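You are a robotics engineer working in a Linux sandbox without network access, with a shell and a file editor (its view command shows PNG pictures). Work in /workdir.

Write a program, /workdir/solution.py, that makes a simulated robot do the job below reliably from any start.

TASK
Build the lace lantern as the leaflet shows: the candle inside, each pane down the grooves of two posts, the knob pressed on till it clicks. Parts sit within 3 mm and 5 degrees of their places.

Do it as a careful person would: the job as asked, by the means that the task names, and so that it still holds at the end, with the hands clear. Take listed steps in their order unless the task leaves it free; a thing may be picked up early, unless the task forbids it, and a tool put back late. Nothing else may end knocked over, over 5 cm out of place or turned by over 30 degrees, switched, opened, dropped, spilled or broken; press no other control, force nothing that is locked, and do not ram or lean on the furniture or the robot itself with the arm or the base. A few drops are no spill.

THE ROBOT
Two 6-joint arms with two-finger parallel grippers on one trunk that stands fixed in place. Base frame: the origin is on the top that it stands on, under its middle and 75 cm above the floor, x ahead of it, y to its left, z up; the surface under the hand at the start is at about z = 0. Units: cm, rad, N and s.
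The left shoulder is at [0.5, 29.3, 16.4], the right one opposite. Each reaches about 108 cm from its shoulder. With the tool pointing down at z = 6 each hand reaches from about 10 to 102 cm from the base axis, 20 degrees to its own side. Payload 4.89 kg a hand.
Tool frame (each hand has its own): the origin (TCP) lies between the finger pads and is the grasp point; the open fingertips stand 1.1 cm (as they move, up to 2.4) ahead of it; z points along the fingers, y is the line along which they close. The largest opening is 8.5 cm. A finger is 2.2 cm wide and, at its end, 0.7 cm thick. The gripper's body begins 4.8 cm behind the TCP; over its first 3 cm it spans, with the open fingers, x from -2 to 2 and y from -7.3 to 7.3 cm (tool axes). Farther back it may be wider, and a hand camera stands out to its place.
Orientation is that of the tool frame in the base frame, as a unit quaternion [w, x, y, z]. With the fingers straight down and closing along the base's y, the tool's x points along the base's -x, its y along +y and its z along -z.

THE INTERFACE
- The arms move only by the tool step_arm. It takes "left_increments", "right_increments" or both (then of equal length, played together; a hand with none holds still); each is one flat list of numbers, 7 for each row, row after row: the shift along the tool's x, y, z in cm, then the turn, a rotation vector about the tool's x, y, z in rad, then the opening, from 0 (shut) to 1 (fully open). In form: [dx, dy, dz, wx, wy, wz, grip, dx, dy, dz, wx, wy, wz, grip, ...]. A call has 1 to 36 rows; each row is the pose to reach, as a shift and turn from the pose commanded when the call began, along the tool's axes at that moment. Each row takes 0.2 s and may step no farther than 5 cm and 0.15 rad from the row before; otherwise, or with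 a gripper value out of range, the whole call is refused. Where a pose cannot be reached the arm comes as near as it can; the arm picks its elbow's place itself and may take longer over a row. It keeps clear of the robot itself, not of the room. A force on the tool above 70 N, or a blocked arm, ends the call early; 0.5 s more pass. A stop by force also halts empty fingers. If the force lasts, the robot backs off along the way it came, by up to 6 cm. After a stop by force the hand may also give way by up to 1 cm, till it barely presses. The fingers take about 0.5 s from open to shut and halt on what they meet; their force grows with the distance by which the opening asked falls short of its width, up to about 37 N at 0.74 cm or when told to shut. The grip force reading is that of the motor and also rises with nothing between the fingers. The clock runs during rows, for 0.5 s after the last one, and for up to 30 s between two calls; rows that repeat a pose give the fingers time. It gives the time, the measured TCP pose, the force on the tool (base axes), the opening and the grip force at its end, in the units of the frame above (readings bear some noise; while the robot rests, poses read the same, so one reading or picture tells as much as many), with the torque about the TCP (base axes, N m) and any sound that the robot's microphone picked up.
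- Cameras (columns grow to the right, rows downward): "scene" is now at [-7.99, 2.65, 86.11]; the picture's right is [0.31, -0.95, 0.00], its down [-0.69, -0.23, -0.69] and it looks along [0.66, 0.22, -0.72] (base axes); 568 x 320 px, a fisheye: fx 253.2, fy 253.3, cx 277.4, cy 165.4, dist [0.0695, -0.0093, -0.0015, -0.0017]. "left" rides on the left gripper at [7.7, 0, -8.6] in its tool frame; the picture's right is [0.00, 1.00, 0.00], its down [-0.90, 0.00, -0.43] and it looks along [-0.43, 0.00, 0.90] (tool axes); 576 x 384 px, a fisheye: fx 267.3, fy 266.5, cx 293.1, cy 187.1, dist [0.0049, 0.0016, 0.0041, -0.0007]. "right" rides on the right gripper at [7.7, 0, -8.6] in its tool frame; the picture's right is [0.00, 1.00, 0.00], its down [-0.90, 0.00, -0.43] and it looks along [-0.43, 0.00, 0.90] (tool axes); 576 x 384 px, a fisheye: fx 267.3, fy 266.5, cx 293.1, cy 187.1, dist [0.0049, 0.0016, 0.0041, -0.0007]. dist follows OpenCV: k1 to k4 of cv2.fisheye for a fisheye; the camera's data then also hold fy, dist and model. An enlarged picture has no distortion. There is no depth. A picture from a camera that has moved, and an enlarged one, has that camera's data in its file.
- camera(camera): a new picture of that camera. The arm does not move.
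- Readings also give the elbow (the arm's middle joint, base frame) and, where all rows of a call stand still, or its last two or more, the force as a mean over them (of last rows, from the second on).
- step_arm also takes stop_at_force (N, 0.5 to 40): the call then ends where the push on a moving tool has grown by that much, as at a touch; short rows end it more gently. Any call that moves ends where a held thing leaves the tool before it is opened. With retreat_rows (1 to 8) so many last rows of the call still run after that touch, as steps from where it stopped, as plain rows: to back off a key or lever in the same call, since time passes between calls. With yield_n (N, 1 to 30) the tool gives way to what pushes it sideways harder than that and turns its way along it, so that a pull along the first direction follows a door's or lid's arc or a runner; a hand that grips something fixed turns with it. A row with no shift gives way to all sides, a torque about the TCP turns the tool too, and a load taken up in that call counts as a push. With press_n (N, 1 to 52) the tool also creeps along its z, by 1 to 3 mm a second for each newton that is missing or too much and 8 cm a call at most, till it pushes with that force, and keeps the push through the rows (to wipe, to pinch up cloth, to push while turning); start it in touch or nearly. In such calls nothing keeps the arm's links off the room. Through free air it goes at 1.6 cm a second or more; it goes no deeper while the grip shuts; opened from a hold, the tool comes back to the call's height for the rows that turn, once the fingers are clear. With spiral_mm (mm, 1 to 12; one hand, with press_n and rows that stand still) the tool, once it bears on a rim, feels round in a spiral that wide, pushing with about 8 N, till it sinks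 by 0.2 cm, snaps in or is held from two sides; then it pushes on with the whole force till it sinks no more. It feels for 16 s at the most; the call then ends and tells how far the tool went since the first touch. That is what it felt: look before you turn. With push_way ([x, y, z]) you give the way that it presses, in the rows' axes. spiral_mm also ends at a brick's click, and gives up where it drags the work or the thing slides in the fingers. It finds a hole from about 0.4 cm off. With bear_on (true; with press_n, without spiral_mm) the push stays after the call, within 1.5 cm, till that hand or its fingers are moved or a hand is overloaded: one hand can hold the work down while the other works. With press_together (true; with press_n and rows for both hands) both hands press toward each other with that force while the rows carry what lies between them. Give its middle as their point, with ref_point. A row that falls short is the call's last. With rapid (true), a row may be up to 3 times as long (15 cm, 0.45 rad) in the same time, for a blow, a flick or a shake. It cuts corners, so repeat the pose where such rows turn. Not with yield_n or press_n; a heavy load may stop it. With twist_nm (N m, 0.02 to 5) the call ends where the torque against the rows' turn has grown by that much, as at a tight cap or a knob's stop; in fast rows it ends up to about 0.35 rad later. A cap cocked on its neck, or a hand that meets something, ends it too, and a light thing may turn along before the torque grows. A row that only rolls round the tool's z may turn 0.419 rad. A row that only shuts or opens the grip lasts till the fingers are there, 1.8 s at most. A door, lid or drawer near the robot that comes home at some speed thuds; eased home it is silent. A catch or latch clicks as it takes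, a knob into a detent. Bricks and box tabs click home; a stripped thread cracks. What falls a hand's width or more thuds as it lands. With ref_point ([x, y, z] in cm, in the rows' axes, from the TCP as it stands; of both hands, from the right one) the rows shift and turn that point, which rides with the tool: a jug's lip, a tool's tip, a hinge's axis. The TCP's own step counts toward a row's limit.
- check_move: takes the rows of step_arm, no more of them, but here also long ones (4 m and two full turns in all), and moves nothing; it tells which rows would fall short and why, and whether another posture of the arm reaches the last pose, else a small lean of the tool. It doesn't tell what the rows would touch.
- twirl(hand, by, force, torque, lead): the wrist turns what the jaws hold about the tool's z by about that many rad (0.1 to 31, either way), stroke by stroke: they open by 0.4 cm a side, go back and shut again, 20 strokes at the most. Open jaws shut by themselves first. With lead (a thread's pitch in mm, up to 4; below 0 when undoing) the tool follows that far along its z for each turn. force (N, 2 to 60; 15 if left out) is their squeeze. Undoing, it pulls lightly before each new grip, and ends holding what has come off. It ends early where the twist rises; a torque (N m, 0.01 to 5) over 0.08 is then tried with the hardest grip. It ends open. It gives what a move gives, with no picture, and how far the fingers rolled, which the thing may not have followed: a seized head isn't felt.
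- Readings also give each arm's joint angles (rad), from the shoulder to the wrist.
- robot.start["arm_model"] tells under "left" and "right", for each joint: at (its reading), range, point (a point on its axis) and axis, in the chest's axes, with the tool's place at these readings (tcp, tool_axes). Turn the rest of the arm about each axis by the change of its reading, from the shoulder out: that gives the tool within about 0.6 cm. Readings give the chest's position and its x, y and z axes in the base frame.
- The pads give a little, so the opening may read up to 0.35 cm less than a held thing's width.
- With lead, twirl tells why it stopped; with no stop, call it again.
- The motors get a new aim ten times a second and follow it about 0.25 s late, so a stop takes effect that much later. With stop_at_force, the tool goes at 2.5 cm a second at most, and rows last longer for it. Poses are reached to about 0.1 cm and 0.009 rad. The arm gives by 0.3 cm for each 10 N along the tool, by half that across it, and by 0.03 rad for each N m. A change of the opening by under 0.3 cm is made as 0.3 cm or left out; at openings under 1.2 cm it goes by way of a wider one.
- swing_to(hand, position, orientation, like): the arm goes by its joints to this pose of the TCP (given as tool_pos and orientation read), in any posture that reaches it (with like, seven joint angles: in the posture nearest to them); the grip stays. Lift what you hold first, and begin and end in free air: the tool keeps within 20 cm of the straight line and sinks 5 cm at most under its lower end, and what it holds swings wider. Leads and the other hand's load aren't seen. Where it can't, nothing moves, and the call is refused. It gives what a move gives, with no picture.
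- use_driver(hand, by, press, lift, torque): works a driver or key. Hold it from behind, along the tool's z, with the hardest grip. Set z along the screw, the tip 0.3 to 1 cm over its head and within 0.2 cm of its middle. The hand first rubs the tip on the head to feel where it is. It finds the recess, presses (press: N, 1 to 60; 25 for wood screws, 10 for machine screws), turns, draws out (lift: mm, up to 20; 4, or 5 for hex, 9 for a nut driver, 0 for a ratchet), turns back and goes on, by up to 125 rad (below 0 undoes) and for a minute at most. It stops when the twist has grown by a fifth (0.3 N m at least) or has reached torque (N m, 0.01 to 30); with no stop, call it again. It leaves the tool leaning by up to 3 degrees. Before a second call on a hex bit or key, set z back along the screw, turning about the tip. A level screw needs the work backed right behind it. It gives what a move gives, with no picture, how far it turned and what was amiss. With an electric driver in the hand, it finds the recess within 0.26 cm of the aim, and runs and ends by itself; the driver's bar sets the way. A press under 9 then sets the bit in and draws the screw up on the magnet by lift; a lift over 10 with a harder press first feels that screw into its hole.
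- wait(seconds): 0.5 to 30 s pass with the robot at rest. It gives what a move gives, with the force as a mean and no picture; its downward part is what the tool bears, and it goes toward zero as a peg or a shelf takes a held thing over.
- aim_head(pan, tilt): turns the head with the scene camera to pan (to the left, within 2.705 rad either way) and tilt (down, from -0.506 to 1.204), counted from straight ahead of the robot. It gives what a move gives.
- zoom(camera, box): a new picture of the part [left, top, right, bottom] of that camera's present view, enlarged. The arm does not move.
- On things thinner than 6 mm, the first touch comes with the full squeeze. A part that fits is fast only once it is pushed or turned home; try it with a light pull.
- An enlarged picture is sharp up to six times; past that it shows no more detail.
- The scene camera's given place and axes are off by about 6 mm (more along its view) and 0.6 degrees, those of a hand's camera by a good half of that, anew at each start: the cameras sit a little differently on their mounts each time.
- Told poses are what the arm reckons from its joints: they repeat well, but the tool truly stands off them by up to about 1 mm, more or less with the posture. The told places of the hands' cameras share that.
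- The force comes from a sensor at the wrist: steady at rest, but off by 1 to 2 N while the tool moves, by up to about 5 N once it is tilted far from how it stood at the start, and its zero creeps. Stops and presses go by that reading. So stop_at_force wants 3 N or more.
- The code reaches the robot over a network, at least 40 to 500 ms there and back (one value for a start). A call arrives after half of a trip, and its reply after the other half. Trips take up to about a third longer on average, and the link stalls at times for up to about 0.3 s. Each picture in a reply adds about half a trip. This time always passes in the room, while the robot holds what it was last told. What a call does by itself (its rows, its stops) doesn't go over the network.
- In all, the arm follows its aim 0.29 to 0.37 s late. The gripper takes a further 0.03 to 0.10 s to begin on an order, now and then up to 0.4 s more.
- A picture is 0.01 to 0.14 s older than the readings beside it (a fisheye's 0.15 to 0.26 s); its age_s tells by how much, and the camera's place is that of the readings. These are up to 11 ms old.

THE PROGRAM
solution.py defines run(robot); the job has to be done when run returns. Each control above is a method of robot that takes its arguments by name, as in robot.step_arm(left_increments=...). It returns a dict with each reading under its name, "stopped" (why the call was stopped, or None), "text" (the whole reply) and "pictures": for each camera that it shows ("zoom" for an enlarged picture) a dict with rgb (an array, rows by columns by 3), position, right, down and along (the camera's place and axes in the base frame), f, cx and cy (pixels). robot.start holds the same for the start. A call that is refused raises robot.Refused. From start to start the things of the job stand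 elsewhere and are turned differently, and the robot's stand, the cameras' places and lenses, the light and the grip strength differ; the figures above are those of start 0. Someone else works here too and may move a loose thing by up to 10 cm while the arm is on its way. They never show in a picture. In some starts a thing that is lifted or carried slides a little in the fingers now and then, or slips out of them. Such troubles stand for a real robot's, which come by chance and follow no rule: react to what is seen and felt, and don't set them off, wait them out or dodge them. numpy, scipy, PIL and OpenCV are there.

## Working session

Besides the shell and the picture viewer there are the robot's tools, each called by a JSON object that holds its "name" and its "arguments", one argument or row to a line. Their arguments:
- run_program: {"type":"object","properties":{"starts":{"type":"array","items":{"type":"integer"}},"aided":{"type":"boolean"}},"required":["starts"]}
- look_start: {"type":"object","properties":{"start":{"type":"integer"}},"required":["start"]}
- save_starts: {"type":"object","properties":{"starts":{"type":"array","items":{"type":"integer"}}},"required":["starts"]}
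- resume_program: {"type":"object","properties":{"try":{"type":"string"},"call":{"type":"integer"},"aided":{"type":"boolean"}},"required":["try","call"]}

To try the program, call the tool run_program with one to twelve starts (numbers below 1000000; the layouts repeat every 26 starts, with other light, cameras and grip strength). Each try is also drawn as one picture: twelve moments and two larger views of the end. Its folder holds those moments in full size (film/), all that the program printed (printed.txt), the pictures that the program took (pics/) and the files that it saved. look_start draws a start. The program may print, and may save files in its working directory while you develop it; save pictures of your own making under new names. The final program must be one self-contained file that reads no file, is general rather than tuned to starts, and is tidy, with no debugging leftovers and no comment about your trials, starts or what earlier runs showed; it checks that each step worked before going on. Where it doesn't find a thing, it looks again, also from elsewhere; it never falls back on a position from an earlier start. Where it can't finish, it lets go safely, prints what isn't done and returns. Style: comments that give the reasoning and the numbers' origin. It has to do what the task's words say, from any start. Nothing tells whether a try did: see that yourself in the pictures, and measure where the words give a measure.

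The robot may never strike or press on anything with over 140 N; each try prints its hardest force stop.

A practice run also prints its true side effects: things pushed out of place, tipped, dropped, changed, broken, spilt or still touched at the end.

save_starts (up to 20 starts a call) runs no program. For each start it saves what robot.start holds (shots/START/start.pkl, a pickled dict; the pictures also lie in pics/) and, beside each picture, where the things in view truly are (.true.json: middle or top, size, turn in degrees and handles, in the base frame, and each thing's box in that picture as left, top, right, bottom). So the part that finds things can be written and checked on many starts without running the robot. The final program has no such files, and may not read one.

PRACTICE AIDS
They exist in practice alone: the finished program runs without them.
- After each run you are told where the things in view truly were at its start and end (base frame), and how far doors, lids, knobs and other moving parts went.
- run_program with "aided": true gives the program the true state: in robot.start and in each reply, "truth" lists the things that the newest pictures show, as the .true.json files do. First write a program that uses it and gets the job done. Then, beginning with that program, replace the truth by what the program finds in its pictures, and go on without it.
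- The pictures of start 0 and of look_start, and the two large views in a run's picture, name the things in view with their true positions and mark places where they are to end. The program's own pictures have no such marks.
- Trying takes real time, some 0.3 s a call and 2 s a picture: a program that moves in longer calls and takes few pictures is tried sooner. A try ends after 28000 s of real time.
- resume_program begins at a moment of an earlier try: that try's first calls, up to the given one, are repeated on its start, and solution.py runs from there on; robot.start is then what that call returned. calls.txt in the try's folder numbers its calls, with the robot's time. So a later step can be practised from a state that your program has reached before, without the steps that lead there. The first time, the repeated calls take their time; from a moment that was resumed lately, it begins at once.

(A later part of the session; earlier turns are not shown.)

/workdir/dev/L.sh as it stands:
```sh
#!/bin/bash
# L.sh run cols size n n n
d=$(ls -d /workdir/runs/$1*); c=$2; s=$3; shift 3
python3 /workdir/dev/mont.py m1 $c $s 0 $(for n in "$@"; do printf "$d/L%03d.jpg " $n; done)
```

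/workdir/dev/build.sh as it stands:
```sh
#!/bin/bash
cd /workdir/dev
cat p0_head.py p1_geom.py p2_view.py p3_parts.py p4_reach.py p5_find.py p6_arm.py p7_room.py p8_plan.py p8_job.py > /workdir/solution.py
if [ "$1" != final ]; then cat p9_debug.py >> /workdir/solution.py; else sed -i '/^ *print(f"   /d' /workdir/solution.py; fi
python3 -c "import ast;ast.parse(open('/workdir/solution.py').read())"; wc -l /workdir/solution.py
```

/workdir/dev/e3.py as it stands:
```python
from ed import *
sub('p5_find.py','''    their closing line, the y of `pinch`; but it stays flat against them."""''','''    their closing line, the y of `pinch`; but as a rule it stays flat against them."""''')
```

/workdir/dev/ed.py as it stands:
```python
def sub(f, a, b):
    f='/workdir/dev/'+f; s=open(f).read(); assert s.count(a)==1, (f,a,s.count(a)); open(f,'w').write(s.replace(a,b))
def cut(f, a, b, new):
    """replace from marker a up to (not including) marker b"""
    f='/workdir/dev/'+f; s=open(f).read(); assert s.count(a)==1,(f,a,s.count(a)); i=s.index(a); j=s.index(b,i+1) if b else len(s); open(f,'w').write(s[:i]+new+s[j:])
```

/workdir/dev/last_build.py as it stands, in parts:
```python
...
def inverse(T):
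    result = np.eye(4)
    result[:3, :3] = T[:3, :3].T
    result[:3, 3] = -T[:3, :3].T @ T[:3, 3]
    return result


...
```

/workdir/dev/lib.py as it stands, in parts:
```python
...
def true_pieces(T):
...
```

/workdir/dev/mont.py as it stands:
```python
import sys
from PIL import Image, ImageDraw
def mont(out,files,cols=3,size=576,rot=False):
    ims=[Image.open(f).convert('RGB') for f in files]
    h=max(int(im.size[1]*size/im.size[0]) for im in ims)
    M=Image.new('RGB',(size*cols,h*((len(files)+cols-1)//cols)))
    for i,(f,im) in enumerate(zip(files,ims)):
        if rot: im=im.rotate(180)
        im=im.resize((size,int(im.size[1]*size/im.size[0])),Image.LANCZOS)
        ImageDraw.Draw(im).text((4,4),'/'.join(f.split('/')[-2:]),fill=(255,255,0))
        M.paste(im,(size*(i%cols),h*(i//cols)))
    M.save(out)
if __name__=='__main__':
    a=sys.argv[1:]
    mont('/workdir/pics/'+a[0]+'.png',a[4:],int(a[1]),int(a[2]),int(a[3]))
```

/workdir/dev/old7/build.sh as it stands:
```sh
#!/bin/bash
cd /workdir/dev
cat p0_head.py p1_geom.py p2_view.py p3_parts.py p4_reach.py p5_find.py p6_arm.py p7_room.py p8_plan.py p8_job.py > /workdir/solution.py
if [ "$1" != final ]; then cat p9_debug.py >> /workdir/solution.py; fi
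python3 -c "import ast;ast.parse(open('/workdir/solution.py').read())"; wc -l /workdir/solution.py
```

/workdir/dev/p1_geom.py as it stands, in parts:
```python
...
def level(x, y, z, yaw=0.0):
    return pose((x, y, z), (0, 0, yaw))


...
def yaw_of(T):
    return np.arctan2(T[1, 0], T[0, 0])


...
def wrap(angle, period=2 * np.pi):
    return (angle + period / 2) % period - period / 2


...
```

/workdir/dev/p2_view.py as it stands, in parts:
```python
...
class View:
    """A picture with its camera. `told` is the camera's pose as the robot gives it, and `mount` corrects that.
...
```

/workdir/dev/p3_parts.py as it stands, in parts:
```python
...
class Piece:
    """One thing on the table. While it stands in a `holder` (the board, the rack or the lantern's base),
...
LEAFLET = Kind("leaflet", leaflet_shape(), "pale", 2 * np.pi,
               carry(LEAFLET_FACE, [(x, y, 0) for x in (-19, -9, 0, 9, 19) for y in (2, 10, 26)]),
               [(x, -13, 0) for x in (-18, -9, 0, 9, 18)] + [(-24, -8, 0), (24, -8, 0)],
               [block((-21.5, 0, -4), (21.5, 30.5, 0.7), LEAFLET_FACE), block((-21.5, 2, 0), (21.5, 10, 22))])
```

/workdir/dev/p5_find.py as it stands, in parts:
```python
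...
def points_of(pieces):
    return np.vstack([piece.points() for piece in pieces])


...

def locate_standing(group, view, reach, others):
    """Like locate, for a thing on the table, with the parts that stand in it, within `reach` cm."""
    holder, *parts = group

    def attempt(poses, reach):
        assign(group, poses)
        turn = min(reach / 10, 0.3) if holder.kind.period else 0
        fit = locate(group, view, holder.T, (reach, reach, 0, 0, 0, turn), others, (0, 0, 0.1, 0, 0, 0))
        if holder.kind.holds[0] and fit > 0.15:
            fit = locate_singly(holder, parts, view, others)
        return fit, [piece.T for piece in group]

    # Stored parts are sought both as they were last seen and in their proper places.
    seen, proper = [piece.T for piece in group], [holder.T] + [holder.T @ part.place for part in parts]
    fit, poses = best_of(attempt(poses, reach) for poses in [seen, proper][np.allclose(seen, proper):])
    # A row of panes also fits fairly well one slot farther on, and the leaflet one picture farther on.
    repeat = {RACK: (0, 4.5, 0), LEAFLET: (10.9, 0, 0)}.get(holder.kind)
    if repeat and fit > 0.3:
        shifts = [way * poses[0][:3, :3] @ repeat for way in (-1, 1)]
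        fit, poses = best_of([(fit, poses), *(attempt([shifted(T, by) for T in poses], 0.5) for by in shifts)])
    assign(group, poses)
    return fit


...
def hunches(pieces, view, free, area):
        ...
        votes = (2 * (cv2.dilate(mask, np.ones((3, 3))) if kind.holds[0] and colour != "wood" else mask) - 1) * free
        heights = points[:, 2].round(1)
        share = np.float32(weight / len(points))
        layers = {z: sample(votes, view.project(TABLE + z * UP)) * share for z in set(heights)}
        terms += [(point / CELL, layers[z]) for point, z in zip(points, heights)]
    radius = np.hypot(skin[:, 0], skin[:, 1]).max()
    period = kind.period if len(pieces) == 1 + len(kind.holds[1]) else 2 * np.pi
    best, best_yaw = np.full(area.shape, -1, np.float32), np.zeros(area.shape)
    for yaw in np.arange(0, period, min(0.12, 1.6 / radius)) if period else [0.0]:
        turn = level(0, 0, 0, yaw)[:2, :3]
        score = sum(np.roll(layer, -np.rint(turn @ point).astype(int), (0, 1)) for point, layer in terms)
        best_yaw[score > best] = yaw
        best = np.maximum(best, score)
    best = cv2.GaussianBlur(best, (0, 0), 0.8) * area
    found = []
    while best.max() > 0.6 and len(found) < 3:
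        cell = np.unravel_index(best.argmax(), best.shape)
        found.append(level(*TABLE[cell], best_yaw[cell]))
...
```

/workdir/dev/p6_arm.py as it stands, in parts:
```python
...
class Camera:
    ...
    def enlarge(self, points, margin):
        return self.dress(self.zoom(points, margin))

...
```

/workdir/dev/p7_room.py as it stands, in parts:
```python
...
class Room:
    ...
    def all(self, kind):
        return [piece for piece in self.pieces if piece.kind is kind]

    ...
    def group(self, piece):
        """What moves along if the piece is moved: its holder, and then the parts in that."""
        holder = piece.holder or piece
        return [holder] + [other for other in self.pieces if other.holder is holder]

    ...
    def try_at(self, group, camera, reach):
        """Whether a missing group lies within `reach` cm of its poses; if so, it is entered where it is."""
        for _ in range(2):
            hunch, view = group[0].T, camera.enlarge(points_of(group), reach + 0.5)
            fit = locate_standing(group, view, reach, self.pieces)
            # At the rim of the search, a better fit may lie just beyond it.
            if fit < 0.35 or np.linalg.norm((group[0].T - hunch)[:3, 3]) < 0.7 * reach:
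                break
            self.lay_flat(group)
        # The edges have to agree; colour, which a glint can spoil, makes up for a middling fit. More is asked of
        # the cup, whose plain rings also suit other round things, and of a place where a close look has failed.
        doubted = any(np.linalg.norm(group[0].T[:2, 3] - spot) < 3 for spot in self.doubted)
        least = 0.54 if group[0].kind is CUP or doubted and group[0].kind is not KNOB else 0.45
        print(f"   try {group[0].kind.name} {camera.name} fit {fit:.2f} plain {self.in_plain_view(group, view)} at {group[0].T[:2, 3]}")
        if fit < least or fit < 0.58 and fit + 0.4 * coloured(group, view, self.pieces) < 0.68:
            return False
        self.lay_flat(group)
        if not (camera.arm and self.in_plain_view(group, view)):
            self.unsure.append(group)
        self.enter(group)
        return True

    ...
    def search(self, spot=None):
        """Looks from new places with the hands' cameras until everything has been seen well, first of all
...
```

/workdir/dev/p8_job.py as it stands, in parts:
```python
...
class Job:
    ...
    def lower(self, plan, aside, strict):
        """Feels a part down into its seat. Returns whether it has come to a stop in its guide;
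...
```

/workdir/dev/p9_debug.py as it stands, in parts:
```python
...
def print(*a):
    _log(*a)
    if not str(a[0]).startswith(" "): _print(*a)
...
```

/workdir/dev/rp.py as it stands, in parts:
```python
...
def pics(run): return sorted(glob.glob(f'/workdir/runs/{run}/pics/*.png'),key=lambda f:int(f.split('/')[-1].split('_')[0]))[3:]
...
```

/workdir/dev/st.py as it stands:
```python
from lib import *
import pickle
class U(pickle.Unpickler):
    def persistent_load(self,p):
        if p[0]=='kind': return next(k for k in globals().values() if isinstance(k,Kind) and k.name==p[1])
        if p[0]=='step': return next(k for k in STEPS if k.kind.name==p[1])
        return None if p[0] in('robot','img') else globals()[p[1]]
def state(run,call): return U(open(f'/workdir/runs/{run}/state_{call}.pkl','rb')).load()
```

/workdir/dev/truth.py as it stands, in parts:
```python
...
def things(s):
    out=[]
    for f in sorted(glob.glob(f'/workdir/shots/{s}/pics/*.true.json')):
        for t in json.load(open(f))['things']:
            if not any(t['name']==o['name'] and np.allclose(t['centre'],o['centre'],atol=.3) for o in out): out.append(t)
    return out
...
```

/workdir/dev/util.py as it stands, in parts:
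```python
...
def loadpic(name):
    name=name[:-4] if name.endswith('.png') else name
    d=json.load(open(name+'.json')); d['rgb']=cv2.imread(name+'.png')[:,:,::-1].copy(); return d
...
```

```bash
cd /workdir/dev; cat truth.py | head -20; cat > t_lf.py <<'EOF'
exec(open('/workdir/dev/rp.py').read())
import sys
for d in sorted(sum((glob.glob(f'/workdir/runs/{p}*') for p in sys.argv[1:]),[])):
    run=d.split('/')[-1]; n=int(run.split('start')[1]); calls=sorted(int(re.search(r'state_(\d+)',f)[1]) for f in glob.glob(d+'/state_*'))
    J=state(run,calls[0]); (L,)=J.room.all(LEAFLET)
    cands=[p for p in true_pieces(things(n%26)) if p.kind is LEAFLET]
    t=min(cands,key=lambda p:np.linalg.norm(p.T[:2,3]-L.T[:2,3]))
    e=(inverse(L.T)@t.T)[:2,3]; a=np.degrees(wrap(yaw_of(L.T)-yaw_of(t.T),np.pi))
    tries=[l.split()[4:9] for l in open(d+'/log.txt') if 'try leaflet' in l]
    if np.linalg.norm(e)>1.2 or abs(a)>2: print(run,e.round(1),round(a,1),[(x[0],x[2],x[4]) for x in tries])
EOF
python3 t_lf.py 033_ 035_ 036_ 037_ 038_ 039_; ./L.sh 039_start156 2 600 33 35
```

```text
import json,glob,pickle,numpy as np
def things(s):
    out=[]
    for f in sorted(glob.glob(f'/workdir/shots/{s}/pics/*.true.json')):
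        for t in json.load(open(f))['things']:
            if not any(t['name']==o['name'] and np.allclose(t['centre'],o['centre'],atol=.3) for o in out): out.append(t)
    return out
def start(s): return pickle.load(open(f'/workdir/shots/{s}/start.pkl','rb'))
if __name__=='__main__':
    import collections
    names=collections.Counter()
    for s in range(26):
        T=things(s); c=collections.Counter(t['name'] for t in T); names.update(c)
        miss=[n for n,k in (('lantern base',1),('candle cup',1),('flameless candle',1),('corner post',4),('lace pane',4),('top frame',1),('lantern roof',1),('roof knob',1),('leaflet',1),('pane rack',1)) if c[n]!=k]
        r=[t for t in T if t['name']=='pane rack']; off=[]
        if r:
            a=np.radians(r[0]['yaw']); R=np.array([[np.cos(a),np.sin(a)],[-np.sin(a),np.cos(a)]])
            off=sorted([tuple(np.round(R@(np.array(t['centre'][:2])-r[0]['centre'][:2]),1)[::-1].tolist()) for t in T if t['name']=='lace pane'])
        S=start(s)
        print(s,miss,off,S['left_joint angles'][0],S['right_joint angles'][0],S['left_joint angles'][4:6],S['right_joint angles'][4:6],S['arm_model']['left']['point'][0],S['chest position'])
035_start108 [-1.5 -0.4] 0.2 [('scene', '0.80', 'True'), ('left', '0.62', 'True')]
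039_start156 [-3.4  1.1] 0.4 [('scene', '0.45', 'True'), ('scene', '0.12', 'True'), ('scene', '0.35', 'True'), ('left', '0.46', 'True'), ('left', '0.07', 'True'), ('left', '0.16', 'False'), ('left', '0.50', 'False'), ('right', '0.16', 'True'), ('right', '0.48', 'True')]
```

View /workdir/pics/m1.png

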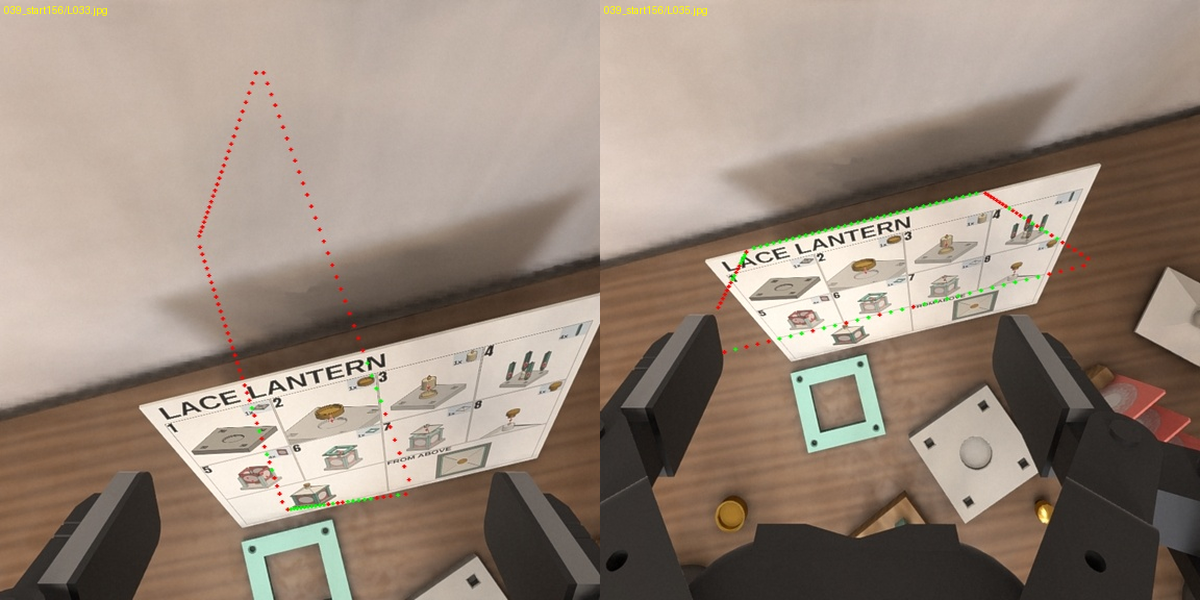

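```bash
cd /workdir/runs; grep -h "leaflet" 039_start156/log.txt | grep "anding\|scan" | cut -c1-140 | head -12; for d in 033_* 03[5-9]_*; do grep -h "try leaflet" $d/log.txt | tail -1; done | awk '{print $7}' | sort | uniq -c | head -8 | tr '\n' ';'; cd ../dev; n=$(grep -h "anding#.*leaflet" ../runs/039_start156/log.txt | sed -E 's/.*#([0-9]+).*/\1/' | head -2 | tr '\n' ' '); python3 mont.py m1 3 480 0 ../runs/039_start156/pics/$(ls ../runs/039_start156/pics | grep "scene.png" | sed -n 2p) $(for k in $n; do printf "../runs/039_start156/L%03d.jpg " $k; done)
```

```text
   3.5 c7 scan scene missing ['leaflet', 'base', 'frame', 'pane rack', 'post board', 'roof', 'candle', 'cup', 'knob']
   3.5 c9   anding#3 p8 leafletx1 fit 0.45 col 0.93 d [ 0.35 -0.07 -0.  ] [   0.    0. -153.] -> [56.54 4.64 -0.00 yaw -79.8 tilt 0.0]
   3.5 c10   anding#4 p9 leafletx1 fit 0.12 col 0.56 d [-3.79 -1.56 -0.  ] [   0.    0. -296.] -> [66.60 -13.73 -0.00 yaw -57.4 tilt 0.0]
   3.5 c11   anding#5 p10 leafletx1 fit 0.36 col 0.25 d [-5.2   8.22  0.01] [   0.    0. -295.] -> [70.94 22.17 0.01 yaw -162.4 tilt 0.0]
   3.5 c12   anding#6 p11 leafletx1 fit 0.35 col 0.31 d [ 0.39 -0.   -0.01] [ 0.  0. -0.] -> [70.57 22.05 -0.01 yaw -162.4 tilt 0.0]
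  18.4 c24 scan left missing ['leaflet', 'frame', 'cup']
  18.4 c34   anding#25 p31 leafletx1 fit 0.43 col 0.43 d [ 5.55  1.76 -0.02] [  0.   0. 273.] -> [77.82 -8.59 -0.02 yaw -2.9 tilt 0.0]
  18.4 c35   anding#26 p32 leafletx1 fit 0.46 col 0.43 d [ 0.23  0.02 -0.01] [ 0.  0. -1.] -> [78.05 -8.58 -0.01 yaw -2.9 tilt 0.0]
  18.4 c36   anding#27 p33 leafletx1 fit 0.07 col 0.20 d [-4.88 -4.75 -0.  ] [  0.   0. 292.] -> [53.73 -56.30 -0.00 yaw -150.7 tilt 0.0]
  18.4 c37   anding#28 p34 leafletx1 fit 0.16 col 0.30 d [-4.32  1.04 -0.  ] [  0.   0. 150.] -> [1.60 -51.35 -0.00 yaw 100.6 tilt 0.0]
  33.7 c39 scan left missing ['leaflet', 'frame', 'cup']
  33.7 c41   anding#29 p36 leafletx1 fit 0.45 col 0.48 d [-3.48  0.67 -0.04] [ 0.  0. 30.] -> [53.04 15.84 -0.04 yaw -170.0 tilt 0.0]
      1 0.48;      1 0.54;      2 0.58;      3 0.61;      2 0.62;      1 0.63;      2 0.64;      2 0.65;
```

View /workdir/pics/m1.png

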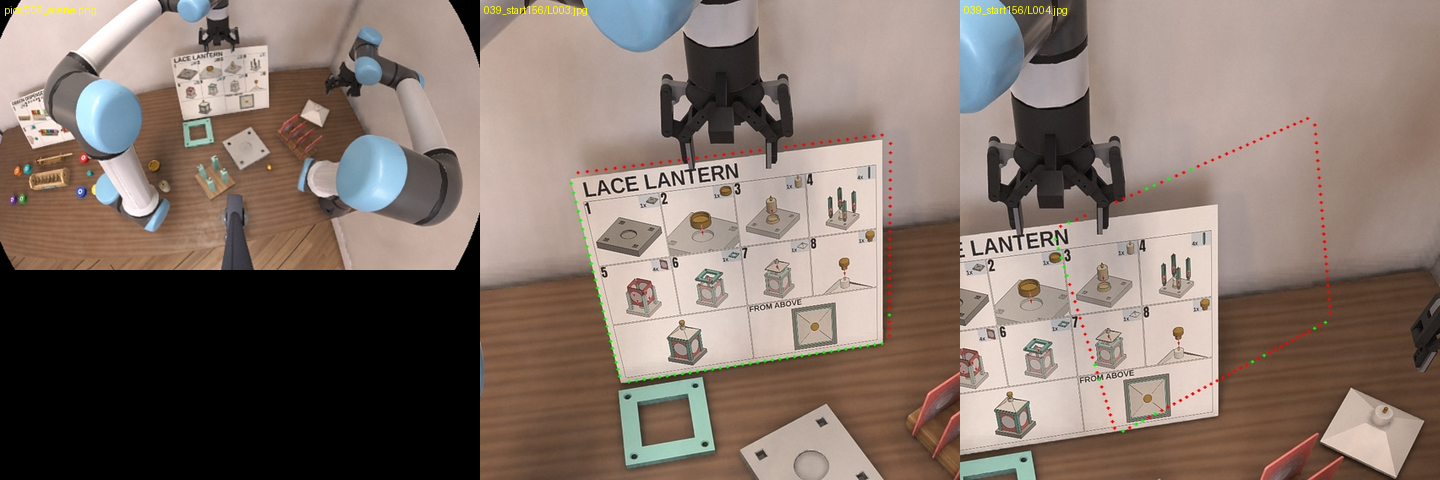

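```bash
cd /workdir/dev; cat > e4.py <<'EOF'
from ed import *
sub('p5_find.py','''    for yaw in np.arange(0, period, min(0.12, 1.6 / radius)) if period else [0.0]:
''','''    yaws = np.arange(0, period, min(0.12, 1.6 / radius)) if period else [0.0]
    # The leaflet is set up to be read, so it faces the robot's side to within 60 degrees.
    for yaw in yaws[np.sin(yaws) < -0.5] if kind is LEAFLET else yaws:
''')
sub('p5_find.py','''def locate_standing(group, view, reach, others):
    """Like locate, for a thing on the table, with the parts that stand in it, within `reach` cm."""''','''def locate_standing(group, view, reach, others, lift=0.0):
    """Like locate, for a thing on the table, with the parts that stand in it, within `reach` cm.
    It may seem to stand `lift` cm higher or lower."""''')
sub('p5_find.py','''holder.T, (reach, reach, 0, 0, 0, turn), others''','''holder.T, (reach, reach, min(lift, reach), 0, 0, turn), others''')
sub('p7_room.py','''        for _ in range(2):
            hunch, view = group[0].T, camera.enlarge(points_of(group), reach + 0.5)
            fit = locate_standing(group, view, reach, self.pieces)
''','''        # The head's camera may be told 2 cm off along its view, which makes the wide leaflet seem 1 cm off in size.
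        lift = 2.0 if group[0].kind is LEAFLET and not camera.arm else 0.0
        for _ in range(2):
            hunch, view = group[0].T, camera.enlarge(points_of(group), reach + 0.5)
            fit = locate_standing(group, view, reach, self.pieces, lift)
''')
EOF
python3 e4.py
cat > t_lf2.py <<'EOF'
exec(open('/workdir/dev/rp.py').read())
import sys
R=[]
for d in sorted(sum((glob.glob(f'/workdir/runs/{p}*') for p in sys.argv[1:]),[])):
    run=d.split('/')[-1]; n=int(run.split('start')[1])
    m=re.search(r'anding#\d+ p(\d+) leafletx1 fit (\S+) .* d \[(.*?)\] \[(.*?)\] -> \[(\S+) (\S+) \S+ yaw (\S+)',open(d+'/log.txt').read())
    v=View(loadpic(pics(run)[int(m[1])-1])); T=level(float(m[5]),float(m[6]),0,np.radians(float(m[7])))
    t=min([p for p in true_pieces(things(n%26)) if p.kind is LEAFLET],key=lambda p:np.linalg.norm(p.T[:2,3]-T[:2,3])); out=[]
    for lift in (0,2):
        p=Piece(LEAFLET,T@level(1,-1,0,0.1)); t0=time.time(); fit=locate_standing([p],v,5,[],lift); out+=[fit,np.linalg.norm((p.T-t.T)[:2,3]),p.T[2,3],time.time()-t0]
    R.append(out)
    if min(out[0],out[4])<0.6 or max(out[1],out[5])>2.5: print(run,np.round(out,2),flush=True)
print(np.mean(R,0).round(2))
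EOF
timeout 550 python3 t_lf2.py 033_ 035_ 036_ 037_ 038_ 039_
```

```text
033_start100 [ 0.22 28.07  0.01  0.08  0.25 23.69  3.1   0.18]
033_start101 [ 0.5  10.28 -0.45  0.14  0.77  0.61 -0.94  0.3 ]
033_start95 [0.45 2.66 0.05 0.15 0.82 0.96 2.   0.33]
033_start99 [0.59 1.54 0.27 0.12 0.74 1.53 0.62 0.28]
035_start106 [0.53 0.36 0.25 0.14 0.62 0.67 0.74 0.32]
035_start112 [ 0.24 85.8   0.    0.06  0.24 85.76  0.13  0.18]
035_start113 [0.62 2.5  0.07 0.13 0.78 1.17 1.16 0.31]
035_start116 [ 0.59  3.04 -0.01  0.15  0.76  1.63  2.1   0.33]
036_start118 [0.49 1.4  0.11 0.13 0.71 0.93 0.85 0.34]
036_start121 [ 0.6   0.46 -0.21  0.14  0.7   0.18 -0.58  0.28]
036_start124 [ 0.57  1.4  -0.29  0.12  0.71  0.99 -0.76  0.29]
036_start125 [ 0.46  1.9  -0.03  0.13  0.7   1.39 -0.86  0.26]
037_start130 [ 0.58  1.77 -0.11  0.12  0.83  0.72 -1.33  0.26]
037_start132 [0.36 1.48 0.03 0.12 0.65 1.23 0.87 0.27]
037_start138 [ 0.33 24.34 -0.    0.12  0.32 25.27 -0.27  0.24]
038_start142 [ 0.4   0.45 -0.1   0.11  0.72  0.34 -0.87  0.25]
038_start144 [ 0.49  0.77 -0.19  0.11  0.69  0.82 -0.68  0.24]
038_start151 [ 0.38  0.88 -0.09  0.12  0.8   0.29 -0.84  0.24]
039_start154 [ 0.6   0.79 -0.27  0.12  0.71  0.66 -0.57  0.29]
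039_start156 [ 0.5   2.56 -0.18  0.11  0.7   0.69 -1.78  0.24]
039_start157 [ 0.41  2.01 -0.02  0.12  0.72  1.19 -1.16  0.25]
039_start161 [ 0.43  1.31 -0.09  0.11  0.66  0.49 -1.05  0.26]
039_start164 [0.47 1.1  0.19 0.11 0.67 1.49 0.81 0.27]
[ 0.66  3.14 -0.02  0.12  0.75  2.75  0.02  0.28]
```

```bash
cd /workdir/dev; ./build.sh
```

```text
2672 /workdir/solution.py
```

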